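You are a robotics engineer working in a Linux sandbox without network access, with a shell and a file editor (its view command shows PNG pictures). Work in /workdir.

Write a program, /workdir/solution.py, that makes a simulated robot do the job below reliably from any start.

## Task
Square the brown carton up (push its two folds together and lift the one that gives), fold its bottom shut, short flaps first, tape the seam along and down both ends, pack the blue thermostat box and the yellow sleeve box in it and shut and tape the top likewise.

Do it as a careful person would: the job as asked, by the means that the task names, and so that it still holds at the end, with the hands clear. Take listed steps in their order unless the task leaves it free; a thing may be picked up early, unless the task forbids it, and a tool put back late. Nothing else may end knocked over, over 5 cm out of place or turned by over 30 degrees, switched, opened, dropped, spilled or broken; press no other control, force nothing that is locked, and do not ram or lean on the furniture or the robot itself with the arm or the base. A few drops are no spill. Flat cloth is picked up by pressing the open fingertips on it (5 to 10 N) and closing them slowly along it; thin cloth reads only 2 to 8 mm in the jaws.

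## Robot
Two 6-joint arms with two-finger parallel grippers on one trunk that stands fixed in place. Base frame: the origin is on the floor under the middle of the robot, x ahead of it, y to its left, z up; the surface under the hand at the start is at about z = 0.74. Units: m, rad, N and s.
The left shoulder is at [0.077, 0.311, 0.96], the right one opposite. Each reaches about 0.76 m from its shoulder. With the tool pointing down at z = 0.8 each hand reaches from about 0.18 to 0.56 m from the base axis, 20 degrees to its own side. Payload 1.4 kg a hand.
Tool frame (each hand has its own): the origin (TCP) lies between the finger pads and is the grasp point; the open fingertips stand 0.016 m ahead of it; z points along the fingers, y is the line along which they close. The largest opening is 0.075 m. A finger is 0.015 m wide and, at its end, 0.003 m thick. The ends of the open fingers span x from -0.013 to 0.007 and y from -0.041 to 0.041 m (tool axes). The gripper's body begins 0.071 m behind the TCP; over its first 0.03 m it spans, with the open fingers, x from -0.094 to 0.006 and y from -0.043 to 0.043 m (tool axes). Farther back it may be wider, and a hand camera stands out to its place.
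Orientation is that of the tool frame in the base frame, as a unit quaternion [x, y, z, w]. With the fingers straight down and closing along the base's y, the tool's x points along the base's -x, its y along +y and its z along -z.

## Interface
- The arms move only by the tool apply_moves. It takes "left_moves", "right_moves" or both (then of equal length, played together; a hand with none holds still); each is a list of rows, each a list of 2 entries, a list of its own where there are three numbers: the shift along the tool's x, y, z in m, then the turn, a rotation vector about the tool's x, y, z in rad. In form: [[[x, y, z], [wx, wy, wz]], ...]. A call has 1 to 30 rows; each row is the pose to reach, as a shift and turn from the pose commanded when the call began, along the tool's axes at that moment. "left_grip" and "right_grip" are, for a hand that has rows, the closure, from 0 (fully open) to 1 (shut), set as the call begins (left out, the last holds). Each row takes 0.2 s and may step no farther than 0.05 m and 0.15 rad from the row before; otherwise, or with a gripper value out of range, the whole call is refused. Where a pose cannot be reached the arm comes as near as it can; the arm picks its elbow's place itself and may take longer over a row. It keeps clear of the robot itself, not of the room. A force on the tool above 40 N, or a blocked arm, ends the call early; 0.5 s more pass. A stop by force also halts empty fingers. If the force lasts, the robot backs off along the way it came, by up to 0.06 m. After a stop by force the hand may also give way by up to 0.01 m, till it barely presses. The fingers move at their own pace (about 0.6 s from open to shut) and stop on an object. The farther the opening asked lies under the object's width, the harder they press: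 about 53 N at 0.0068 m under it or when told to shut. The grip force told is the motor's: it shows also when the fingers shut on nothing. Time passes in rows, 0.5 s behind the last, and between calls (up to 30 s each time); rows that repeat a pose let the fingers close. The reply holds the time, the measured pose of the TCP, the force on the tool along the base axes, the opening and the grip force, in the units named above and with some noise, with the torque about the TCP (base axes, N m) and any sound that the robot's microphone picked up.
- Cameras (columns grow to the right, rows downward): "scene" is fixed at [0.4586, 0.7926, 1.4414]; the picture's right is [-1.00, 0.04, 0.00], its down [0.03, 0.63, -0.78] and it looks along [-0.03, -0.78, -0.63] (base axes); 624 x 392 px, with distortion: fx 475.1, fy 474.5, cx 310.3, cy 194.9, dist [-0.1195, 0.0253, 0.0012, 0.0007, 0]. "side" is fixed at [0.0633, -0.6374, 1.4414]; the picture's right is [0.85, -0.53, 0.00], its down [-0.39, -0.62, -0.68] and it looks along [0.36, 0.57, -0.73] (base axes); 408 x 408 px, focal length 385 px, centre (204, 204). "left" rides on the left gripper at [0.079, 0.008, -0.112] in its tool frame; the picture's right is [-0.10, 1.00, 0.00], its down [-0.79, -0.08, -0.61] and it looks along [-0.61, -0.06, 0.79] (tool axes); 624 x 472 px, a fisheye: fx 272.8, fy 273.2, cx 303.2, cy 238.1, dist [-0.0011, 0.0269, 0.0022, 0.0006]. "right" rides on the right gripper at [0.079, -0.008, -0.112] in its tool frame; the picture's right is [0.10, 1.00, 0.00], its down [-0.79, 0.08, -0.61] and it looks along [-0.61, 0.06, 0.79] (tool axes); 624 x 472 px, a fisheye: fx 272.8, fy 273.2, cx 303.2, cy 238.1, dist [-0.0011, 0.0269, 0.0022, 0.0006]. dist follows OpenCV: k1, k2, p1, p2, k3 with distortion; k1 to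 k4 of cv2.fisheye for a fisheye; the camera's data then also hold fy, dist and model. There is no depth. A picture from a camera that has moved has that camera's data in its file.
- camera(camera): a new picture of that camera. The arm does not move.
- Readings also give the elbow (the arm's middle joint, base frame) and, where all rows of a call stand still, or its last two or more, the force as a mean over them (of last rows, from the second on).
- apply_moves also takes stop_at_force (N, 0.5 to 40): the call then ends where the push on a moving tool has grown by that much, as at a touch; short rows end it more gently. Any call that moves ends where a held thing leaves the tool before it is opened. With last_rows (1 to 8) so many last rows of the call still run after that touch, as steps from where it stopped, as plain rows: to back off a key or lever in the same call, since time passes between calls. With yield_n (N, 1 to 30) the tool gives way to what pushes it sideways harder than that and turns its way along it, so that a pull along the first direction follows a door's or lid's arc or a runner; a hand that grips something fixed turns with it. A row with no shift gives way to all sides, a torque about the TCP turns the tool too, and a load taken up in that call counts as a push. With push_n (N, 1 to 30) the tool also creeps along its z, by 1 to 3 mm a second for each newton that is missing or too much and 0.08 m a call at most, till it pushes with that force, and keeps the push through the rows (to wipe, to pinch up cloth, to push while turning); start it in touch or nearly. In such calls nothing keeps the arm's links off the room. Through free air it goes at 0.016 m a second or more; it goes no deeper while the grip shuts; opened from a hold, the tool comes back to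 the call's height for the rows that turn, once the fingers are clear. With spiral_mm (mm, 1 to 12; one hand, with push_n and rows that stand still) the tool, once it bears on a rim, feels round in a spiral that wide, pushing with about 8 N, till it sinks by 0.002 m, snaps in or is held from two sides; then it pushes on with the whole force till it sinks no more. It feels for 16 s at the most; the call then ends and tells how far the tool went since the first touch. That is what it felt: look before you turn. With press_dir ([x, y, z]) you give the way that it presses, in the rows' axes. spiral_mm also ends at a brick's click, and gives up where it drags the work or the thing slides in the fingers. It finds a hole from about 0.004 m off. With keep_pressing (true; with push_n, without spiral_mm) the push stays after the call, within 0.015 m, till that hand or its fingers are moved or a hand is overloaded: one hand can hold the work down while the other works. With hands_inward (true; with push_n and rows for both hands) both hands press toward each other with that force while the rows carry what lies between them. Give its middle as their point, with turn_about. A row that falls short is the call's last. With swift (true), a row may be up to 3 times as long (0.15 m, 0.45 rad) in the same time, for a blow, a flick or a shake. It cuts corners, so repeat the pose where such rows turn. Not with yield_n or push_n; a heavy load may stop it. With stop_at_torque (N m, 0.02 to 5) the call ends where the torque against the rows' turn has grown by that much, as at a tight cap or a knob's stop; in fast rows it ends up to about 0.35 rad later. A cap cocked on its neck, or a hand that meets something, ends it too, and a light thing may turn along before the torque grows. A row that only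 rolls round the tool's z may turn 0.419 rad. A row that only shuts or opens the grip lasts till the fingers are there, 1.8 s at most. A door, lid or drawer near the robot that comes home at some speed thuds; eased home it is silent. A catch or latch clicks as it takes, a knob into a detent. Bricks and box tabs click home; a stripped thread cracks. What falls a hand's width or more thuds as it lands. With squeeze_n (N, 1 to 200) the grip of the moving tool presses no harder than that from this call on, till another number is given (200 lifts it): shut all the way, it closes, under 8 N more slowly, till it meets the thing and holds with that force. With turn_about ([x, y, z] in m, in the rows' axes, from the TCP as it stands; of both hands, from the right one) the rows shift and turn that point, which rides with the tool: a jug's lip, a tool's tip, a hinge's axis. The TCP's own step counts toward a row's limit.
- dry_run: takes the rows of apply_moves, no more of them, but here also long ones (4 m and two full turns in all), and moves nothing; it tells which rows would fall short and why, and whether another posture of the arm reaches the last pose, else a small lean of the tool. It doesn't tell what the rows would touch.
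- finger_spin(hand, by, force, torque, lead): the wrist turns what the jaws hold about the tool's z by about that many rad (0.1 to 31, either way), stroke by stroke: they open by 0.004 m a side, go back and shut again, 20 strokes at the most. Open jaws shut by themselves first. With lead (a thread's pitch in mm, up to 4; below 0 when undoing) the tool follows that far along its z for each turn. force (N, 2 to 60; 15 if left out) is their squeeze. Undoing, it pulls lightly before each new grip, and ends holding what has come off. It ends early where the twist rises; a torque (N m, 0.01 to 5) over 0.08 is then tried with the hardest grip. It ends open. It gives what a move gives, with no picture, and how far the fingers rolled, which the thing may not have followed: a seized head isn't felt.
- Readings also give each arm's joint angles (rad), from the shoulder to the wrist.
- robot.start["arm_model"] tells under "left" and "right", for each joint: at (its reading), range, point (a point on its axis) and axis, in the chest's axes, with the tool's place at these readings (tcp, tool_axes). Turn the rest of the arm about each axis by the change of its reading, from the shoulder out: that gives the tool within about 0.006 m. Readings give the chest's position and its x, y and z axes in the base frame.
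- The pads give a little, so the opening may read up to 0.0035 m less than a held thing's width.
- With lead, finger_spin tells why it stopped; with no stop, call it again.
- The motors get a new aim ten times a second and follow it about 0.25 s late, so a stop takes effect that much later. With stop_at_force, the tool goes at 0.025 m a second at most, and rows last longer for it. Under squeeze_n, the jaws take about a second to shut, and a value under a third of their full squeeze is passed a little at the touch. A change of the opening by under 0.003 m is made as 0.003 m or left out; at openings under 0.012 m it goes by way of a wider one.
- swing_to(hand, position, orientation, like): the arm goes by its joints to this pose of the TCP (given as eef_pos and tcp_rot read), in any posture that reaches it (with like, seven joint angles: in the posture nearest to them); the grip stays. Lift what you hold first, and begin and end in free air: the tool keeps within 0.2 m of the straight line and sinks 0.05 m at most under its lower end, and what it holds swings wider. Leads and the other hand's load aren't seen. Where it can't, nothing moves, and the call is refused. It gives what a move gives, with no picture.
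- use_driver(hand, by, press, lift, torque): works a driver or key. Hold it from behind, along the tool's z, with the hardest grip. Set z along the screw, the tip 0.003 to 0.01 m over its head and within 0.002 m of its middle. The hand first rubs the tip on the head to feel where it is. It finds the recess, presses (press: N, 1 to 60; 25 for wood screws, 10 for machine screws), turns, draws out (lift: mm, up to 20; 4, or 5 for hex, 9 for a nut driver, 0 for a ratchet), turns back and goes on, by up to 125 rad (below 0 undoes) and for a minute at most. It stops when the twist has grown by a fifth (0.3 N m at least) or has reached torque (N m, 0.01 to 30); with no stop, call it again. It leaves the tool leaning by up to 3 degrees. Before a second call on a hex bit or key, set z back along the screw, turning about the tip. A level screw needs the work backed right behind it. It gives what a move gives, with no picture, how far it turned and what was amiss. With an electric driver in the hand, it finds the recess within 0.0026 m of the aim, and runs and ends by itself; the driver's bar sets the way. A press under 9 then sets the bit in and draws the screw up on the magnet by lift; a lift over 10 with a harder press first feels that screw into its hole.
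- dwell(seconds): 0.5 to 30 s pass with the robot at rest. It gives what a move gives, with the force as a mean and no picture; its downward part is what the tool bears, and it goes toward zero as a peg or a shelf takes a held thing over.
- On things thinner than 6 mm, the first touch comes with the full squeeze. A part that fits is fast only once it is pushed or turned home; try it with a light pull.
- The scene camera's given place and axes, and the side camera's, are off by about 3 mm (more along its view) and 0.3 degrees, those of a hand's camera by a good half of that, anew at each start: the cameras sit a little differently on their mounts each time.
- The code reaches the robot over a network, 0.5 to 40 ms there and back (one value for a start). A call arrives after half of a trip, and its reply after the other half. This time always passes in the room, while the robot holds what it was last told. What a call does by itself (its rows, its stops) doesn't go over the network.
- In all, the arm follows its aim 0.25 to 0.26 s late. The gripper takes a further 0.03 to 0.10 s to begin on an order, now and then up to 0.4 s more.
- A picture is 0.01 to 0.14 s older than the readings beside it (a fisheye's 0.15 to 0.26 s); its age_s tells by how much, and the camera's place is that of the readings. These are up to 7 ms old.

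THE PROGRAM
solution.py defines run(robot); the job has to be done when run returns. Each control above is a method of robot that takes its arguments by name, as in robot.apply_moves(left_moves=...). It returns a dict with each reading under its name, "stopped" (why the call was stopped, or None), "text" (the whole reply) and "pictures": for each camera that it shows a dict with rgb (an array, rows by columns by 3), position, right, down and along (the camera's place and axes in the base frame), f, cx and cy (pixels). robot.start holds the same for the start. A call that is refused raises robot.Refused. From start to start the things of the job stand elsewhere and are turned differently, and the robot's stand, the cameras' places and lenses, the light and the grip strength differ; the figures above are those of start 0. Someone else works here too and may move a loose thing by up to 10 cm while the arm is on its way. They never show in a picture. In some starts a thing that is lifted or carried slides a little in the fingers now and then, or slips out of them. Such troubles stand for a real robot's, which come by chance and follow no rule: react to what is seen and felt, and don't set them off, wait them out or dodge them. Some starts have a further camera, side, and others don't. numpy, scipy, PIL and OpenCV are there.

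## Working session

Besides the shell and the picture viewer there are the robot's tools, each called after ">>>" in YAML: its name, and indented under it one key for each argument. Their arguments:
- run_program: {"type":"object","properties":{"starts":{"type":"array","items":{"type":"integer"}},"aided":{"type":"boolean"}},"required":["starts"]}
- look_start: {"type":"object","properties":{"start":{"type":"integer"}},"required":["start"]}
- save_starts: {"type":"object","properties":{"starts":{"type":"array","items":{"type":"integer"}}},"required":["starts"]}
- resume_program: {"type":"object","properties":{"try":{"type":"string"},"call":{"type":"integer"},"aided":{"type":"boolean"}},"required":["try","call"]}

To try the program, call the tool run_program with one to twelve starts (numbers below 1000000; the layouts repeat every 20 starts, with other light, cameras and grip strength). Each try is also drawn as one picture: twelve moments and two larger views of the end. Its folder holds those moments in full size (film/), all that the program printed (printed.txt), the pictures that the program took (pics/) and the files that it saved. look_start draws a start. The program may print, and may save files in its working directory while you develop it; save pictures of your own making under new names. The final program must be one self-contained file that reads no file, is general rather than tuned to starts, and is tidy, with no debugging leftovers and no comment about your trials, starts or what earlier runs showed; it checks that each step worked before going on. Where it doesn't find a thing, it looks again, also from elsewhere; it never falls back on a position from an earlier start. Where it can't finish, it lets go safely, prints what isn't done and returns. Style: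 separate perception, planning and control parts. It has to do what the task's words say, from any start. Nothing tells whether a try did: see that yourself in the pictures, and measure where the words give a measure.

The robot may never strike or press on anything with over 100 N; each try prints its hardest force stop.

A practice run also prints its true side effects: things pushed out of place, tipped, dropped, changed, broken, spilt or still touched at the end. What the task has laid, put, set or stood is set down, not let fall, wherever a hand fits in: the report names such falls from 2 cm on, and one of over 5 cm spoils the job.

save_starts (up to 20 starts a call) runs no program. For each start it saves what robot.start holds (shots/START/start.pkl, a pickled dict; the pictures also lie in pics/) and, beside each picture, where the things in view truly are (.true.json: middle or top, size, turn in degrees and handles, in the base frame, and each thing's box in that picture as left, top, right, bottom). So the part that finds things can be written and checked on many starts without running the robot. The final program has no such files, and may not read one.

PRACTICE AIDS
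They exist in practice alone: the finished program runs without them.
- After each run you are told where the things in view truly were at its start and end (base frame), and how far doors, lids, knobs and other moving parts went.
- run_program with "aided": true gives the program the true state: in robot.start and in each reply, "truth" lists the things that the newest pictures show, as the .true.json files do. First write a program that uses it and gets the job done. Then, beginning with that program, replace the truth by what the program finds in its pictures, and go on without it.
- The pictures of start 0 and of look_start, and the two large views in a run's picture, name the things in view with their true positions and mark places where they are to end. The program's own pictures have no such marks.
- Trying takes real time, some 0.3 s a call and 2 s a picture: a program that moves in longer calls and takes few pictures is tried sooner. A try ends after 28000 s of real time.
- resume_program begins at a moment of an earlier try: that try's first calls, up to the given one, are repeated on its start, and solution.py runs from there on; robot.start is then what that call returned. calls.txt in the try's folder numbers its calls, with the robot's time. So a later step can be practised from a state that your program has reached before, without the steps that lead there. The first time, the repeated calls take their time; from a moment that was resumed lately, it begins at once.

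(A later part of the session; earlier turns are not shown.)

```bash
cd /workdir && ls src dev && wc -l src/*.py && cat src/e_ways.py
```

```text
dev:
build.sh
calfit.py
cam.py
camfits.pkl
cl
col.py
crop.sh
ctl.py
ed.py
ends
exp1.py
exp10.py
exp11.py
exp12.py
exp13.py
exp14.py
exp15.py
exp16.py
exp17.py
exp18.py
exp19.py
exp2.py
exp20.py
exp21.py
exp22.py
exp23.py
exp24.py
exp25.py
exp3.py
exp4.py
exp5.py
exp5b.py
exp6.py
exp7.py
exp8.py
exp9.py
exp_side.py
expo.py
fake.py
final.sh
fl
giveup.py
gun.py
inject.py
inject_drag.py
inject_gun.py
ins
kin.py
layouts.json
lf
lg
lg.sh
lib.py
lq
mk.sh
mock.py
mock2.py
mock3.py
mock_extra.py
mont.py
move_defs.py
old_t_cal.py
opt_tape.py
probe_open.py
probe_text.py
probe_truth.py
pv
py
rec.py
sheet
show.sh
sm
sol.py
sp
sq.py
su
t.py
tp

src:
a_geom.py
b_things.py
c_see.py
d_plan.py
e_ways.py
f_control.py
g_steps.py
h_carton.py
i_flaps.py
j_tape.py
x_exp.py
y_run.py
z_dev.py
   330 src/a_geom.py
   295 src/b_things.py
   420 src/c_see.py
   174 src/d_plan.py
   616 src/e_ways.py
   294 src/f_control.py
   205 src/g_steps.py
   246 src/h_carton.py
   106 src/i_flaps.py
   222 src/j_tape.py
    21 src/x_exp.py
   124 src/y_run.py
    89 src/z_dev.py
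  3142 total


# ---------------------------------------------------------------------------------------------
# Planning: the hands' ways for loose things
# ---------------------------------------------------------------------------------------------

def from_first(ways):
    """A plan whose stances are the first poses of the hands' ways."""
    return {hand: way[0] for hand, way in ways.items()}, ways


def possible(plan, *arguments):
    with suppress(Trouble):
        plan(*arguments)
        return True
    return False


def tip_at(point, R):
    """The tool's pose with its fingertips at a point."""
    return Pose(point - R @ FINGERTIP, R)


def pressing(point, R, force):
    return Press(tip_at(point, R), force, point)


def hover(pose, height=0.035):
    """The pose from which a grasp is reached, and by which it is left."""
    return pose.backed(0.035).raised(height)


def grasp_ease(rooms, hand, pose):
    return ease(rooms, {hand: [pose, hover(pose, 0.01)]})


def plan_taking(cell, thing, hand, plan, *arguments):
    """plan(cell, thing, hand, *arguments) gives a grasp, as the tool's pose in the thing's frame,
    and the details of where the thing is to go."""
    grasp, details = plan(cell, thing, hand, *arguments)
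    return {hand: hover(thing.base @ grasp)}, (grasp, details)


SLOTS = [(x, 0.205, yaw) for x in (0.335, 0.495) for yaw in (0, 180)]
HANDOVERS = [(x, y, yaw + turn) for x, y, yaw, turn in product(
    (0.42, 0.36, 0.48), (0.0, -0.04), (0, 30, 60, -30), (0, 180))]


def in_slot(box):
    return (not box.on_side and abs(wrap(box.yaw, 180)) < 12
            and any(np.hypot(box.x - x, box.y - y) < 0.02 for x, y, _ in SLOTS))


def clear_places(cell, thing, spots):
    """Those of the spots (x, y, yaw) at which a thing would lie clear of all others, as poses."""
    bulk = thing.base.inv() @ np.vstack([block.spheres()[:, :3] for block in thing.solids()])
    return [place for place in (on_table(*spot) for spot in spots) if not any(
        block.distance(place @ bulk).min() < 0.03 for block in cell.obstacles(thing.name))]


def plan_move(cell, thing, hand, spots):
    """A grasp and a place, at one of the spots, with which this hand can move a thing."""
    rooms = cell.rooms(thing.name, opening=OPEN)
    clear = clear_places(cell, thing, sorted(spots, key=lambda spot: abs(spot[0] - thing.x) > 0.09))

    def ratings(grasp):
        return [min(grasp_ease(rooms, hand, place @ grasp), 0.015) for place in clear]

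    def rate(grasp):
        rating = grasp_ease(rooms, hand, thing.base @ grasp)
        return min(rating, max(ratings(grasp), default=-1)) if rating > 0 else rating

    grasp = choose(thing.grasps(), rate, f"move the {thing.name}", 0.015, 0.006)
    return grasp, clear[np.argmax(ratings(grasp))]


def spare_place(cell, hand):
    """Where a hand puts its thing back. A box that had no clear place on the table gets one."""
    held, back, rooms = cell.held[hand], cell.taken_from[hand], cell.rooms(opening=OPEN)
    if held.name not in BOXES:
        return back
    spot = (*back.p[:2], back.yaw) if back.p[2] < TABLE + CARD else SLOTS[0]
    return choose(clear_places(cell, held, [spot, *SLOTS, *HANDOVERS]) + [on_table(*spot)],
                  lambda place: ease(rooms, {hand: [place.raised(0.035) @ held.base.inv()]}),
                  f"put the {held.name} down", 0.005, -1)


def plan_laying_flat(cell, thing, hand):
    """A grasp, and the poses that tip a thing over a long edge. That edge is drawn back meanwhile,
    so that the thing ends in its old place, or else farther from the table's side."""
    if not thing.on_side:
        raise Trouble(f"the {thing.name} is not on its side")
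    rooms, inward = cell.rooms(thing.name, opening=OPEN), Y * min(0.185 - thing.y, 0)

    def way(grasp, y):
        edge, side = thing.base.raised(0.004) @ Pose(Y * y), np.sign(y)
        tipped = (edge @ Pose(-0.047 * side * Y, rx(-48 * side))).shifted(inward)
        poses = [edge.toward(tipped, share) @ grasp.shifted(-Y * y) for share in (0, 0.3, 0.7, 1)]
        return poses + [poses[-1].backed(0.05)]

    options = ((grasp, way(grasp, y)) for grasp in thing.grasps() for y in thing.tipping_edges())
    return choose(options, lambda o: ease(rooms, {hand: o[1]}), f"tip the {thing.name}", 0.012, 0)


def raking_way(block, out, dip):
    """A fingertip's poses that hook behind a block and draw it in."""
    R = frame(cos(dip) * out - sin(dip) * Z, -out)
    edge = np.min(block.half / (np.abs(out @ block.pose.R) + 1e-9))
    stages = ((0, 0.07), (0.03, 0.06), (0.03, 0.02), (-0.06, 0.02), (-0.055, 0.07))
    return [tip_at([*block.pose.p[:2], TABLE + z] + out * (edge + beyond), R)
            for beyond, z in stages]


def dragging_way(block, out, arm, dip, side):
    """The same with the fingertip pressed on its top, which the outstretched arm reaches sooner."""
    top = block.pose @ (Z * block.half)
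    ahead = unit((top - arm.base) * [1, 1, 0])
    R = frame(cos(dip) * ahead - sin(dip) * Z, side * np.cross(Z, ahead))
    end = top - 0.08 * out
    return [tip_at(top + 0.04 * Z, R), tip_at(top, R), pressing(top, R, -6 * Z),
            pressing(end, R, -6 * Z - 3 * out), tip_at(end, R), tip_at(end + 0.04 * Z, R)]


def plan_raking(cell, thing):
    rooms, blocks = cell.rooms(thing.name), thing.solids()
    x, y, _ = blocks[-1].pose.p
    out = unit([x - 0.25, y - np.clip(y + 0.15, -0.4, 0), 0])
    options = [{hand: raking_way(blocks[-1], out, dip)}
               for dip, hand in product((65, 55, 48, 42), HANDS)]
    options += [{hand: dragging_way(blocks[0], out, rooms[hand].arm, dip, side)}
                for dip, hand, side in product((55, 47, 40, 33), HANDS, (1, -1))]
    return from_first(choose(options, lambda o: ease(rooms, o), f"reach the {thing.name}", 0.012))


# ---------------------------------------------------------------------------------------------
# Planning: squaring the carton up, moving it and turning it over
# ---------------------------------------------------------------------------------------------

def drawn_back(cell, carton, gap=0.015):
    """The carton, as much nearer to the robot as it needs to be to keep off the leaflet."""
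    if "leaflet" not in cell.things:
        return carton
    corners = cell.things["leaflet"].board.inv() @ carton.hull().corners()
    return carton.but(x=carton.x - max(0, (corners[:, 0].max() + gap) / cos(28)))


def flat_place(cell):
    """Where the flat carton is opened: well away from the robot, with room at its right fold."""
    rooms = cell.rooms(*cell.things)
    places = [drawn_back(cell, FLAT.but(x=0.42, y=-0.145, yaw=yaw)) for yaw in (-15, -8, 0)]
    return choose(sorted(places, key=lambda carton: 0.001 * carton.yaw - carton.x),
                  lambda carton: ease(rooms, {"right": [Folds(carton).right(0, out=0.025)]}),
                  "open the carton", 0, -1)


def sliding_way(carton, goal, hand, azimuth, dip, x):
    R = frame(heading(azimuth, dip), -X)
    spots = [carton.base.toward(goal.base, share) @ [x, 0.13 * SIDE[hand], 0.009]
             for share in np.linspace(0, 1, 5)]
    drag = 2.5 * unit(spots[-1] - spots[0])
    return ([tip_at(spots[0] + 0.05 * Z, R), tip_at(spots[0], R), pressing(spots[0], R, -7 * Z)]
            + [pressing(spot, R, drag - 7 * Z) for spot in spots[1:]]
            + [tip_at(spots[-1], R), tip_at(spots[-1] + 0.06 * Z, R)])


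def plan_sliding(cell, carton, goal):
    rooms, what = cell.rooms("carton"), "slide the carton"
    styles = [*product((-60, -80), (60, 50, 40), (0, -0.03, 0.03, 0.07)),
              *product((-100, -115), (70,), (0, -0.03, 0.03))]
    left = choose((sliding_way(carton, goal, "left", *style) for style in styles),
                  lambda way: ease(rooms, {"left": way[1:]}), what, 0.025)
    right = choose((sliding_way(carton, goal, "right", *style)
                    for style in product((30, 90, 140), (75, 60), (0, 0.03, 0.06))),
                   lambda way: ease(rooms, {"left": left[1:], "right": way[1:]}), what, 0.022)
    return from_first({"left": left, "right": right})


class Folds:
    """The poses in which the edges of the fingertips bear right on the lying carton's two folds.
    Only there does a squeeze open it. 'lag' is how much higher each hand feels the table."""

    def __init__(self, carton):
        self.front = carton.base @ Pose(Y * (WIDTH * cos(carton.wall) + LENGTH) / 2)
        self.lag = dict.fromkeys(HANDS, 0.0)

    def edge(self, hand, spot, force):
        R = self.front.R @ frame(heading(-80, 37) if hand == "left" else heading(85, 45), -X)
        tip = self.front.raised(self.lag[hand]) @ spot - 0.003 * R[:, 1] * np.sign(R[2, 1])
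        return pressing(tip, R, self.front.R @ force)

    @staticmethod
    def chord(wall):
        return np.array([0, -LENGTH - WIDTH * cos(wall), CARD + WIDTH * sin(wall)])

    def left(self, push=0.0, out=0.0, down=0.0):
        return self.edge("left", [0, out, 0.0048], [0, -push, -down])

    def right(self, wall, push=0.0, out=0.0):
        chord = self.chord(wall)
        return self.edge("right", chord - out * Y, -push * unit(chord))

    def squeezing(self, walls, push):
        return {"left": [self.left(0.8 * push, down=3)],
                "right": [self.right(wall, push) for wall in walls]}

    def astride(self, wall, push=0.0, out=0.0):
        """The right hand's half-open jaws astride the raised fold, with a tip on either wall."""
        dip, opening = max(45, wall / 2), OPEN * (1 - AJAR)
        R, depth = self.front.R @ frame(heading(85, dip), -X), opening * cos(dip)
        inward = depth / np.tan(max(wall, dip) * DEG) + opening * sin(dip) / 2
        tips = self.front @ (self.chord(wall) + [0, inward - out, (CARD - depth) / 2])
        return pressing(tips, R, push * R[:, 2])

    def outside(self, wall, pose):
        """How far a pose of the right hand is outside the fold of a carton that is open so far."""
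        return (pose.p - self.right(wall).p) @ self.front.R @ unit(self.chord(wall))


def plan_opening(_cell, carton):
    folds = Folds(carton)
    return {"left": folds.left(out=0.025).raised(0.04),
            "right": folds.right(carton.wall, out=0.025).raised(0.035)}, folds


def plan_creasing_walls(_cell, carton):
    folds = Folds(carton)
    return {"left": folds.left(out=0.025).raised(0.02),
            "right": folds.astride(carton.wall, out=0.06).raised(0.02)}, folds


STANDING_PLACES = [Carton(x=0.345, y=-0.08, yaw=9), Carton(x=0.345, y=-0.1, yaw=6)]
EDGE_GRIPS = [Pose([0, along, 0.06], rx(skew) @ frame(-Z, side * Y))
              for skew, along, side in product((30, 15, 0, 45), (0.035, 0), (-1, 1))]


def tipping(carton, goal, first_bend, grip):
    """The right hand's poses that take the lying carton by its upper flap and stand it up. That
    flap keeps part of its first bend, so the hand turns ahead by as much. The flap that the carton
    tips over must not drag on the table, or it is bent."""
    edge = np.array([-WIDTH * sin(carton.wall) / 2 - CARD, 0, -HEIGHT / 2 - FLAP])
    hinge, kept, poses = carton.pose.inv() @ carton.hinge("far"), first_bend - 19, []
    for angle, bend, lift in ((0, first_bend, 0), (20, kept + 2, 0), (45, kept, 0.012),
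                              (60, min(kept, 30), 0.012), (75, kept / 3, 0.007), (90, -3, 0.003)):
        share = min(angle / 60, 1)
        R = rz(carton.yaw + share * (goal.yaw - carton.yaw)) @ ry(angle - 90)
        foot = (1 - share) * (carton.pose @ edge) + share * (goal.pose @ edge) + lift * Z
        poses.append(Pose(foot - R @ edge, R) @ hinge @ Pose(R=ry(bend)) @ grip)
    low = poses[0].raised(0.012 - 0.06 * sin(first_bend))
    return [low.shifted(-0.04 * carton.base.R[:, 0]), low] + poses


def plan_standing_up(cell, carton):
    wide, shut = cell.rooms("carton", opening=OPEN), cell.rooms("carton")
    goals = [place.sheared(carton.wall, "far") for place in STANDING_PLACES]
    goal, way = choose(
        ((goal, tipping(carton, goal, bend, grip))
         for goal, bend, grip in product(goals, (32, 45, 55), EDGE_GRIPS)),
        lambda o: min(ease(wide, {"right": o[1][:3]}), ease(shut, {"right": o[1][3:]})),
        "stand the carton up", 0.022)
    return {"right": way[0]}, (goal, way)


def plan_drawing_in(cell, carton, place):
    rooms = cell.rooms("carton", opening=OPEN)
    goal = carton.at(place.sheared(carton.wall, "far").base)
    first, last = (c.flap("far", carton.far) for c in (carton, goal))
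    grips = [Pose(grip.p, ry(-lean) @ grip.R) for lean in (0, 12) for grip in EDGE_GRIPS]
    way = choose(([(first @ grip).backed(0.05), first @ grip, last @ grip] for grip in grips),
                 lambda w: ease(rooms, {"right": w}), "take the far flap", 0.015, -0.005)
    return {"right": way[0]}, (goal, way)


def truing_way(carton, goal, style):
    """The left fingertip's poses that push the near wall along until the walls are at the goal."""
    def push(wall, out=0.0):
        point = carton.sheared(wall, "far").walls()["left"][1] @ [0.005 + out, 0.05, 0.03]
        return tip_at(point, carton.base.R @ frame(heading(*style), -X))

    return [push(carton.wall, 0.035)] + [push(wall) for wall in np.linspace(carton.wall, goal, 6)]


def plan_truing(cell, carton):
    if carton.lying:
        raise Trouble("the carton has not stood up")
    rooms, held = cell.rooms("carton"), [cell.body.pose("right")] * 7
    style = choose(product((-80, -65, -50), (35, 25, 45)),
                   lambda s: ease(rooms, {"left": truing_way(carton, 110, s), "right": held}),
                   "square the carton")
    return {"left": truing_way(carton, 90, style)[0]}, style


PACKING_PLACE = {"x": 0.365, "y": -0.005, "yaw": 20.0}


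def between_tips(hand, pivot, yaw, pitch, force=0.0, out=0.0):
    """A fingertip on the carton's end wall, on the line along the seam through a pivot."""
    outward = rz(yaw) @ Y * SIDE[hand]
    R = rz(yaw) @ ry(-pitch) @ frame([0, -SIDE[hand], -1], -X)
< truncated lines 408-416 >
...nd, *[u + share * (v - u) for u, v in zip(a, b)], 7)
                for share in (0, 0.33, 0.67)]
    return way + [between_tips(hand, *stages[-1], force, out)
                  for force, out in ((7, 0), (0, 0.003), (0, 0.035))]


def plan_squeezing(cell, options):
    """Each hand picks its own from these lists of stages."""
    rooms = cell.rooms("carton")
    return from_first({hand: choose((squeezing_way(hand, stages) for stages in options),
                                    lambda way: ease(rooms, {hand: way}),
                                    "take the carton between them", 0.012) for hand in HANDS})


def plan_rolling(cell, carton, goal, landed, spot, goal_spot):
    """Takes the carton by a spot on the near side of its end walls, and rolls it a quarter turn
    away from the robot; its weight swings it the way that the hands turn. Then it is slid from
    where it has landed to its goal."""
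    first, down, last = carton.pose @ spot, landed.pose @ goal_spot, goal.pose @ goal_spot
    corners = (carton.hull().corners() - first) @ carton.base.R
    radius = np.hypot(corners[:, 0].max(), corners[:, 2].min())
    ready = np.array([np.clip(first[0], 0.365, 0.39), down[1], first[2]])
    high = np.array([down[0] - 0.42 * radius, down[1], TABLE + radius + 0.01])
    return plan_squeezing(cell, [
        [(first, carton.yaw, pitch), (ready, 0, 52 - spared), (high, 0, 20), (high, 0, spared - 12),
         ((high + down) / 2 + 0.005 * Z, 0, spared - 12), (down, 0, spared - 12),
         (last, goal.yaw, 5)]
        for spared in (0, 4, 8) for pitch in (52 - spared, 38, 24, 10)])


def plan_shifting(cell, carton, goal):
    return plan_squeezing(cell, [[(c.pose @ [0, 0, 0.015], c.yaw, pitch) for c in (carton, goal)]
                                 for pitch in (10, 24, -5, 38, 52)])


# ---------------------------------------------------------------------------------------------
# Planning: flaps
# ---------------------------------------------------------------------------------------------

LONG_FLAP = {"left": "near", "right": "far"}
BENT, CREASED = 25.0, 44.0
BAR_REACH = 0.056
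BAR_TIP, BAR_HEEL = np.array([-0.004, 0, 0.016]), np.array([-0.09, 0, -0.052])


def creasing_ways(carton, pitch):
    """Both hands' poses that bend the short flaps in and let them up again. The fingers' sloping
    sides meet the flaps' edges and so press the carton down, which keeps it from shearing."""
    def on_flap(hand, bend):
        lean = np.interp(bend, (0, 30, 95), (-5, 5, 25))
        out = np.interp(bend, (0, 25), (0.009, 0.005))
        flap = carton.flap(hand, bend)
        R = carton.rim.R @ ry(-pitch) @ rx(-SIDE[hand] * lean) @ DOWN
        return pressing(flap @ [out, 0, 0.06], R, -flap.R[:, 0] * 3 * max(bend, 0) / 90)

    bends = (-22, -5, 10, 25, 40, 55, 70, 85, 98, 70, 45, 25)
    return {hand: [on_flap(hand, bend) for bend in bends] for hand in HANDS}


def plan_creasing(cell, carton):
    rooms, options = cell.rooms("carton"), (creasing_ways(carton, pitch) for pitch in (18, 25, 32))
    return from_first(choose(options, lambda o: ease(rooms, o), "crease the short flaps"))


def spreading_ways(carton, lean, along):
    """Both hands' poses that bend the long flaps outward, the one against the other."""
    def way(hand):
        R = carton.rim.R @ rz(-90 * SIDE[hand]) @ ry(-lean) @ DOWN
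        name = LONG_FLAP[hand]
        flap, spread = (carton.flap(name, bend) for bend in (max(getattr(carton, name), 0), -16))
        inside = tip_at(flap @ [-0.028, -along, 0.055], R)
        push = pressing(spread @ [-0.005, -along, 0.055], R, 3 * spread.R[:, 0])
        return [hover(inside), inside, push, push, push, inside, hover(inside)]

    return {hand: way(hand) for hand in HANDS}


def plan_spreading(cell, carton):
    rooms = cell.rooms("carton")
    options = (spreading_ways(carton, lean, along) for lean in (45, 38) for along in (0, 0.02))
    return from_first(choose(options, lambda o: ease(rooms, o), "spread the long flaps", 0.012))


def short_flap_ways(carton, azimuth):
    """The poses in which the right fingers' sloping edge, like a bar, comes down on the edge of the
    right flap, while the left fingertip tucks the left flap under it. Neither may slide on the
    card, which would drag the carton along."""
    rim = carton.rim

    def tip(bend):
        flap = carton.flap("left", bend)
        point = flap @ [0.005, 0, 0.05] - 0.03 * rim.R[:, 0]
        return pressing(point, rim.R @ ry(-9) @ rx(-40) @ DOWN, -flap.R[:, 0] * 2.5 * bend / 90)

    def bar(bend, force):
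        R = rim.R @ frame(heading(azimuth, 53), Z)
        edge = carton.flap("right", bend) @ [CARD / 2, 0, FLAP]
        pose = Pose(edge + rim.R @ [0.017, BAR_REACH + LENGTH / 2 - FLAP, 0] - R @ BAR_TIP, R)
        return Press(pose, -force * Z, pose @ ((BAR_TIP + BAR_HEEL) / 2))

    stages = np.arange(9)
    left = [tip(bend) for bend in np.interp(stages, (0, 4), (carton.left, 84))]
    right = [bar(carton.right + share * (90 - carton.right), 6 * share ** 2)
             for share in np.interp(stages, (2, 8), (0, 1))]
    return {"left": [tip(carton.left - 25), *left, left[-1].raised(0.015), left[-1].backed(0.08)],
            "right": [right[0].raised(0.025), *right, right[-1], right[-1]]}


def plan_short_flaps(cell, carton):
    rooms, what = cell.rooms("carton"), "fold the short flaps"
    options = (short_flap_ways(carton, azimuth) for azimuth in (90, 96, 85))
    return from_first(choose(options, lambda o: ease(rooms, o), what, 0.015, -0.02))


def flap_grip(carton, hand, bend, pitch, lead=0, back=0.0):
    """The pose in which a hand holds its long flap by the end. With a lead, the hand is rolled
    ahead of the flap."""
    R = ry(-lead) @ frame([0, cos(pitch), -sin(pitch)], -SIDE[hand] * Z)
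    return (carton.flap(LONG_FLAP[hand], bend) @ Pose([0, -0.092, 0.054], R)).backed(back)


def long_flap_way(carton, hand, pitch, lead):
    """Poses that take a long flap, crease it and bring it back to about where it will rest."""
    bend = getattr(carton, LONG_FLAP[hand])
    way = [flap_grip(carton, hand, bend, pitch, max(lead - bend, 0), back) for back in (0.05, 0)]
    return way + [flap_grip(carton, hand, max(further, bend), pitch)
                  for further in (25, 38, 52, 66, 82, 62, CREASED)]


def plan_long_flap(cell, carton, hand):
    bar = carton.rim.inv() @ cell.body.pose("right") @ BAR_TIP
    if "right" in cell.engaged and abs(bar[1] - BAR_REACH) > 0.02:
        raise Trouble("the short flaps are not both held down")
    wide, shut = cell.rooms("carton", opening=OPEN), cell.rooms("carton")
    pitches = (20, 15, 25, 10, 30, 5) if hand == "left" else (30, 35, 25, 40, 20, 45)
    way, pitch = choose(
        ((long_flap_way(carton, hand, pitch, lead), pitch)
         for pitch, lead in product(pitches, (0, 15, 22))),
        lambda o: min(ease(wide, {hand: o[0][:2]}), ease(shut, {hand: o[0][2:]})),
        f"fold the {LONG_FLAP[hand]} flap", 0.018)
    return {hand: way[0]}, (way, pitch)


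# ---------------------------------------------------------------------------------------------
# Planning: the tape gun and the tape
# ---------------------------------------------------------------------------------------------

# The gun is moved with the camera toward its handle's end, and used with it toward the nose.
MOVING_GRASPS = [Gun().grasp(dip) for dip in (62, 52, 42)]
WORKING_GRASP = Gun().grasp(76, camera=1, depth=0.005)
HANDLE_END = -0.125
GUN_SPOTS = list(product((0.42, 0.38), (-0.6, -0.55), (20, 45, -20)))
TURNING_SPOTS = [(0.385, -0.5, 14), (0.39, -0.56, -90)]
STOPOVERS = list(product((0.38,), (-0.55,), (-90, 90, -120, 120)))


def gun_ease(cell, places, grasps, hand="right"):
    rooms = cell.rooms("tape gun", opening=OPEN)
    return min(grasp_ease(rooms, hand, place @ grasp) for place, grasp in product(places, grasps))


def plan_gun_move(cell, gun, hand, place):
    return choose(MOVING_GRASPS, lambda grasp: gun_ease(cell, [gun.base, place], [grasp], hand),
                  "move the tape gun", 0.01, -0.03), place


def plan_using_gun(_cell, gun, _hand):
    return WORKING_GRASP, gun.base


def plan_turning_over(cell, gun, hand):
    """A grasp, and the poses that lift the gun, roll it by half a turn and lower it again."""
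    def way(grasp, roll):
        up = [gun.base @ grasp.shifted([x, 0, z])
              for x, z in ((0, 0), (0, 0.1), (0.005, 0.18), (0.06, 0.235), (0.06, 0.26))]
        half_turn = [up[-1] @ Pose(R=rz(roll * share)) for share in (0.25, 0.5, 0.75)]
        return up + half_turn + [pose @ Pose(R=rz(roll)) for pose in up[::-1]]

    rooms = cell.rooms("tape gun", opening=OPEN)
    grasps = [gun.grasp(62, camera, HANDLE_END, 0) for camera in (-1, 1)]
    options = [(grasp, way(grasp, roll)) for grasp in grasps for roll in (180, -180)]
    return choose(options, lambda o: ease(rooms, {hand: o[1]}), "turn the tape gun over")


def out_of_the_way(place):
    """Whether the gun leaves room there for a hand beside the flat carton."""
    return (place @ ROLL)[1] < -0.545


def ready_place(cell, gun):
    """The nearest place where the hand can take the gun the way that it is used."""
    spots = product(np.arange(0.36, 0.5, 0.03), np.arange(-0.64, -0.5, 0.03), (35, 45, 55))
    spots = sorted(spots, key=lambda s: np.hypot(s[0] - gun.x, s[1] - gun.y) + 0.001 * s[2])
    places = filter(out_of_the_way, clear_places(cell, gun, spots))
    grasps = [MOVING_GRASPS[0], WORKING_GRASP]
    return choose(places, lambda place: gun_ease(cell, [place], grasps), "turn the tape gun")


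def home_place(cell):
    """Where the gun was found or, if that is at the end of the reach, a little nearer."""
    home = cell.homes["tape gun"]
    nearer = (home @ Pose(R=rz(-10))).shifted([-0.016, 0.016, 0])
    for share, wanted in ((0, 0.005), (0.5, 0.005), (1, -0.018)):
        if gun_ease(cell, [home.toward(nearer, share)], MOVING_GRASPS[:1]) > wanted:
            return home.toward(nearer, share)
    return home.toward(nearer, 1.5)


# The roller's path, as (along the seam, above the rim, lean of the gun, push along, push down).
END, TOP, DEPTH = LENGTH / 2 + CARD + 0.012, CARD / 2 + 0.012, 0.05
WAITING = (-END - 0.04, 0.02, 10, 0, 0)
ONTO_FIRST_END = [(-END - 0.025, -DEPTH, 10, 0, 0), (-END, -DEPTH, 10, 0, 0),
                  (-END, -DEPTH, 10, 5, 0)]
UP_FIRST_END = [(-END, -0.005, 10, 5, 0)]
FIRST_HALF = [(-END, 0.01, 10, 3, 0), (-0.113, 0.024, 10, 2, 0), (-0.097, 0.024, 10, 0, 0),
              (-0.092, TOP, 10, 1, 4), (-0.04, TOP, 0, 1, 4), (0, TOP, -5, 1, 4)]
SECOND_HALF = [(0.04, TOP, 15, 0, 4), (0.095, TOP, 49, 0, 4), (0.105, TOP, 49, 0, 3),
               (0.117, TOP, 49, 0, 0), (END + 0.005, 0.006, 49, 0, 0),
               (END + 0.003, -0.013, 49, 0, 0), (END, -0.014, 49, -5, 0), (END, -DEPTH, 49, -5, 0)]
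CUTTING = [(END, -DEPTH, 31, -4, 0)]
LEAVING = [(END + 0.02, -0.04, 27, 0, 0), (END + 0.025, 0, 12, 0, 0), (END + 0.02, 0.04, 3, 0, 0)]
NOSE_DOWN = np.array([[0, 0, -1.0], [0, -1, 0], [-1, 0, 0]])


def roller_way(carton, held, path):
    """The right hand's poses that take the roller of the gun it holds along a path."""
    rim, way = carton.rim, []
    for y, z, lean, along, down in path:
        R, roller = rim.R @ rx(-lean) @ NOSE_DOWN, rim @ [-0.003, y, z]
        pose = Pose(roller - R @ ROLLER, R) @ held.base.inv()
        way.append(Press(pose, rim.R @ [0, along, -down], roller))
    return way


def holding(carton, azimuth, height, force=0.0):
    """The left fingers' sloping edge across the seam, ahead of the roller."""
    R, point = carton.rim.R @ frame(heading(azimuth, 56), Z), carton.rim @ [0, 0.06, height]
    return Press(Pose(point - R @ (BAR_TIP + BAR_HEEL) / 2, R), -force * Z, point)


def keeping(carton, azimuth, height, force=0.0):
    """The left fingertip on the far flap, beside the roller's path."""
    R = carton.rim.R @ frame(heading(azimuth, 47), Z)
    return pressing(carton.rim @ [0.056, 0.072, height], R, -force * Z)


def taping_styles(cell, carton):
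    """How easy it is to tape a carton, and the best styles of holding and of keeping it."""
    held = Gun(origin=Pose()).at(WORKING_GRASP.inv())
    rooms = {"left": cell.room("left", ["carton"], 0.0, alone=True),
             "right": cell.room("right", ["carton"], 0.022, held, alone=True)}
    first = roller_way(carton, held, [WAITING, ONTO_FIRST_END[0], FIRST_HALF[-2]])
    last = roller_way(carton, held, [*SECOND_HALF[:2], SECOND_HALF[4], SECOND_HALF[-1], *LEAVING])
    hold = max((ease(rooms, {"right": first, "left": [holding(carton, style, height)
                                                      for height in (0.075, 0, 0)]}), style)
               for style in range(-163, -145, 3))
    keep = max((ease(rooms, {"right": last, "left": [keeping(carton, style, 0)]}), style)
               for style in range(-154, -133, 4))
    return min(hold[0], keep[0]), hold[1], keep[1]


def taping_place(cell, pitch):
    carton = cell.things["carton"].but(near=CREASED, far=CREASED)
    rooms = cell.rooms("carton")

    def there(spot):
        return drawn_back(cell, carton.at(on_table(*spot)), 0.01)

    def rate(spot):
        leaving = [flap_grip(there(spot), "left", CREASED, pitch, back=back) for back in (0, 0.06)]
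        return min(taping_styles(cell, there(spot))[0], ease(rooms, {"left": leaving}))

    spots = product((0.395, 0.41), (-0.1, -0.08, -0.12, -0.14), (39, 42, 36, 33, 30))
    return there(choose(spots, rate, "tape the carton", 0.019, -0.012)).base


def plan_holding(cell, carton):
    _, hold, keep = taping_styles(cell, carton)
    log('styles', _, hold, keep) #dev
    return {"left": holding(carton, hold, 0.085)}, (hold, keep)


# ---------------------------------------------------------------------------------------------
# Planning: packing
# ---------------------------------------------------------------------------------------------

def floor(cell):
    """The height of what the next box is set on."""
    return 2 * CARD + len(cell.packed) * BOX_SIZE[2]


def way_in(carton, height, across=0.0):
    """The left hand's poses down into the carton. It is as long as the carton, so it goes in
    upright and along the seam."""
    return [carton.base @ Pose([across, -0.003, z], rz(-90) @ ry(-tilt) @ DOWN)
            for z, tilt in ((0.24, 14), (0.16, 5), (0.11, 0), (height, 0))]


def plan_going_in(_cell, carton):
    return from_first({"left": way_in(carton, 0.04)})


def plan_packing(cell, box, hand):
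    """The plain grasp, which has to be free also when the carton stands ready beside the box."""
    if box.on_side:
        raise Trouble(f"the {box.name} is on its side")
    rooms = cell.rooms(box.name, opening=OPEN)
    rooms[hand].blocks += drawn_back(cell, cell.things["carton"].but(**PACKING_PLACE)).solids()
    return choose(box.grasps((0,), (0,)), lambda grasp: ease(rooms, {hand: [box.base @ grasp]}),
                  f"take the {box.name}", least=0), None
```

```bash
cd /workdir && cat src/g_steps.py
```

```text
# ---------------------------------------------------------------------------------------------
# Steps: getting ready
# ---------------------------------------------------------------------------------------------

def survey(cell):
    """Finds the carton and the leaflet from the fixed cameras, with the arms aside if need be."""
    for attempt in range(3):
        pictures = cell.eyes.take(*cell.eyes.fixed, *HANDS[:2 * attempt])
        carton, scores = search(FLAT, pictures, turn=60)
        if scores.max() > 0.7:
            break
        if attempt == 0:
            cell.rest(*HANDS)
        else:
            cell.travel("right", Pose([0.3, -0.3, 1.05], ry(-25) @ DOWN))
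    else:
        raise Trouble("the carton is not to be seen")
    cell.things["carton"] = carton
    find_leaflet(cell, pictures)


def find_leaflet(cell, pictures):
    cell.screen(pictures, "leaflet")
    leaflet, scores = search(Leaflet(), pictures, turn=45)
    if scores.max() > 0.55:
        cell.things["leaflet"] = leaflet
        log("leaflet", leaflet.x, leaflet.y, leaflet.yaw, scores) #dev


def calibrate(cell):
    """Learns how each arm truly stands, by looking at the flat carton in several postures."""
    body, eyes, doubts = cell.body, cell.eyes, Thing.doubts
    for hand in ("right", "left"):
        cell.rest(OTHER[hand])
        pictures = eyes.take(*eyes.fixed)
        carton = cell.measure([cell.things["carton"]], pictures)
        if hand == "right" or (carton and carton.moved_from(cell.things["carton"]) > 0.015):
            cell.things["carton"], doubts = carton or cell.things["carton"], Thing.doubts
        carton = cell.things["carton"]
        postures, _ = viewpoints(cell.room(hand), eyes.mounts[hand], carton.pose.p,
                                 far=0.45 if hand == "left" else 0.36, steepness=32)
        for q in spread_out(postures, body.q[hand], 5):
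            cell.travel(hand, q)
            pictures += eyes.take(hand)
            pictures[-1].doubt = (0.0012, 0.2)
        pictures += eyes.take("scene")
        cell.screen(pictures, "carton")
        fit = Calibration(hand, carton, doubts, pictures)
        log_fit(fit); log("cal", hand, fit.arm.offsets / DEG, (fit.arm.base - IDEAL[hand].base) * 1e3, fit.arm.mount_error * [1e3, 1e3, 1e3, 1, 1, 1]) #dev
        if fit.quality < 0.7 or (fit.match < 0.4 * fit.seen - 5).any():
            raise Trouble("the pictures of the carton do not agree")
        body.arms[hand], cell.things["carton"] = fit.arm, fit.thing
        doubts = {"x": 0.0005, "y": 0.0005, "yaw": 0.15}


def find_things(cell):
    """Finds the boxes and the tape gun. The calibrated cameras look where the fixed ones point."""
    cell.rest("right")
    pictures = cell.overlook()
    find_leaflet(cell, pictures)
    boxes = [Box(name=name, colour=colour).at(HALVES["left"]) for name, colour in BOXES.items()]
    for thing, turn in [(box, 90) for box in boxes] + [(Gun().at(HALVES["right"]), 180)]:
        cell.screen(pictures, thing.name)
        thing = search(thing, pictures, turn=turn)[0]
        hand = "left" if thing.y > -0.2 else "right"
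        cell.things[thing.name] = (cell.measure([thing], pictures)
                                   or cell.seek([thing], (hand,), 0.4, turn))
    cell.unknown = []


# ---------------------------------------------------------------------------------------------
# Steps: taking, putting and moving loose things
# ---------------------------------------------------------------------------------------------

def close_on(cell, hand, name, grasp):
    """Shuts the hand on a thing, at this pose in the thing's frame. Returns whether it has it."""
    body, thing = cell.body, cell.things[name]
    body.grip([hand], 1, thing.squeeze, rows=7)
    if abs(body.opening[hand] - thing.thickness) > 0.006:
        body.grip([hand], 0.1)
        return False
    held = cell.things.pop(name).but(origin=Pose(), tumbled=False, prop=0.0).at(grasp.inv())
    cell.held[hand], body.carried[hand] = held, [(held.weight, held.base @ held.centre)]
    cell.taken_from[hand] = thing.base
    cell.homes.setdefault(name, thing.base)
    return True


def take(cell, hand, name, plan, *arguments):
    """Grasps a box or the gun as the plan says. Returns the plan's details."""
    thing, (grasp, details) = cell.approach(name, plan_taking, hand, plan, *arguments, grip=0)
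    pose = thing.base @ grasp
    cell.body.move(step=0.018, rest=2, warily=True, **{hand: [hover(pose, 0.005), pose]})
    if not close_on(cell, hand, name, grasp):
        cell.body.move(rest=2, **{hand: [hover(pose, 0.005), hover(pose)]})
        cell.alternatives += thing.fallen()
        raise Trouble(f"the {name} is not between the fingers")
    return details


def lift(cell, hand, height):
    pose = cell.taken_from[hand].raised(height) @ cell.held[hand].base.inv()
    cell.body.move(step=0.012, rest=1, **{hand: [pose]})


def holds(cell, hand):
    return abs(cell.body.opening[hand] - cell.held[hand].thickness) < 0.01


def feel_and_look(cell, hand):
    """Checks that the hand still holds its thing, and measures how it sits in the fingers.
    Returns whether that is about as it was taken."""
    held, (picture,) = cell.held[hand], cell.eyes.take(hand)
    if not holds(cell, hand):
        raise Trouble(f"the {held.name} has slipped out of the fingers")
    tool = cell.body.arms[hand].tool(picture.joints)
    picture.doubt = (0.001, 0.15)
    fit = Fit(held.but(origin=tool), held.play, [picture], (40, 24, 12, 6, 4))
    log_fit(fit) #dev
    steady = fit.quality > 0.68 and abs(fit.thing.pitch - held.pitch) < 13
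    if steady:
        cell.held[hand] = fit.thing.but(origin=Pose())
    return steady


def held_steady(cell, hand):
    """The thing in the hand. One that has slid far has to be put down and taken anew."""
    if not feel_and_look(cell, hand):
        raise Trouble(f"the {cell.held[hand].name} has slid in the fingers")
    return cell.held[hand]


def let_go(cell, hand, closure=0.0):
    """Opens the hand; its thing is then taken to lie under it."""
    body, held = cell.body, cell.held[hand]
    thing = held.but(origin=Thing.origin).at(body.pose(hand) @ held.base)
    cell.things[held.name] = thing.but(z=0.0, pitch=0.0, roll=0.0)
    cell.held[hand], body.carried[hand] = None, []
    body.grip([hand], closure)
    return cell.things[held.name]


def set_down(cell, hand, place):
    """Lowers the thing in the hand from just above a place, and lets go."""
    body = cell.body
    feel_and_look(cell, hand)
    pose = place @ cell.held[hand].base.inv()
    body.move(step=0.008, rest=2, **{hand: [pose.raised(0.012), pose]})
    body.carried[hand] = []
    body.move(step=0.006, **{hand: [pose]})
    name = let_go(cell, hand).name
    body.move(step=0.02, rest=2, **{hand: [hover(pose, 0.005), hover(pose)]})
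    cell.look(name, (hand,))


def put(cell, hand, place):
    cell.travel(hand, place.raised(0.035) @ cell.held[hand].base.inv())
    set_down(cell, hand, place)


def move_thing(cell, hand, name, spots):
    place = take(cell, hand, name, plan_move, spots)
    lift(cell, hand, 0.035)
    put(cell, hand, place)


def lay_flat(cell, hand, name):
    way = take(cell, hand, name, plan_laying_flat)
    cell.body.move(step=0.008, turn=4, rest=2, **{hand: way[:-1]})
    cell.alternatives += let_go(cell, hand).fallen()
    cell.body.move(step=0.008, rest=2, **{hand: [way[-1], way[-1].raised(0.03)]})
    cell.look(name, (hand,))


def rake(cell, name):
    """Draws a thing that is too far away to be grasped nearer, with a fingertip."""
    thing, ways = cell.approach(name, plan_raking)
    cell.homes.setdefault(name, thing.base)
    cell.body.move(step=0.012, rest=2, **ways)
    cell.look(name, tuple(ways))


def advance(cell, things, *goals):
    """Does the best that can be done to bring one of the things nearer to where it is wanted. Each
    goal is a hand with the spots where it may put a thing."""
    for (hand, spots), thing in product(goals, things):
        if thing.on_side and possible(plan_laying_flat, cell, thing, hand):
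            return lay_flat(cell, hand, thing.name)
        if not thing.on_side and possible(plan_move, cell, thing, hand, spots):
            return move_thing(cell, hand, thing.name, spots)
    return rake(cell, max(things, key=lambda thing: thing.x).name)


def clear_the_table(cell):
    """Lines the boxes up on the left, out of the way. The right hand passes on a far one."""
    for _ in range(8):
        boxes = [cell.things[name] for name in BOXES if name in cell.things]
        waiting = sorted((box for box in boxes if not in_slot(box)), key=lambda box: -box.y)
        if not waiting:
            return
        advance(cell, waiting, ("left", SLOTS), ("right", HANDOVERS))
        cell.rest("right")
    raise Trouble("the boxes do not stay where they are put")
```

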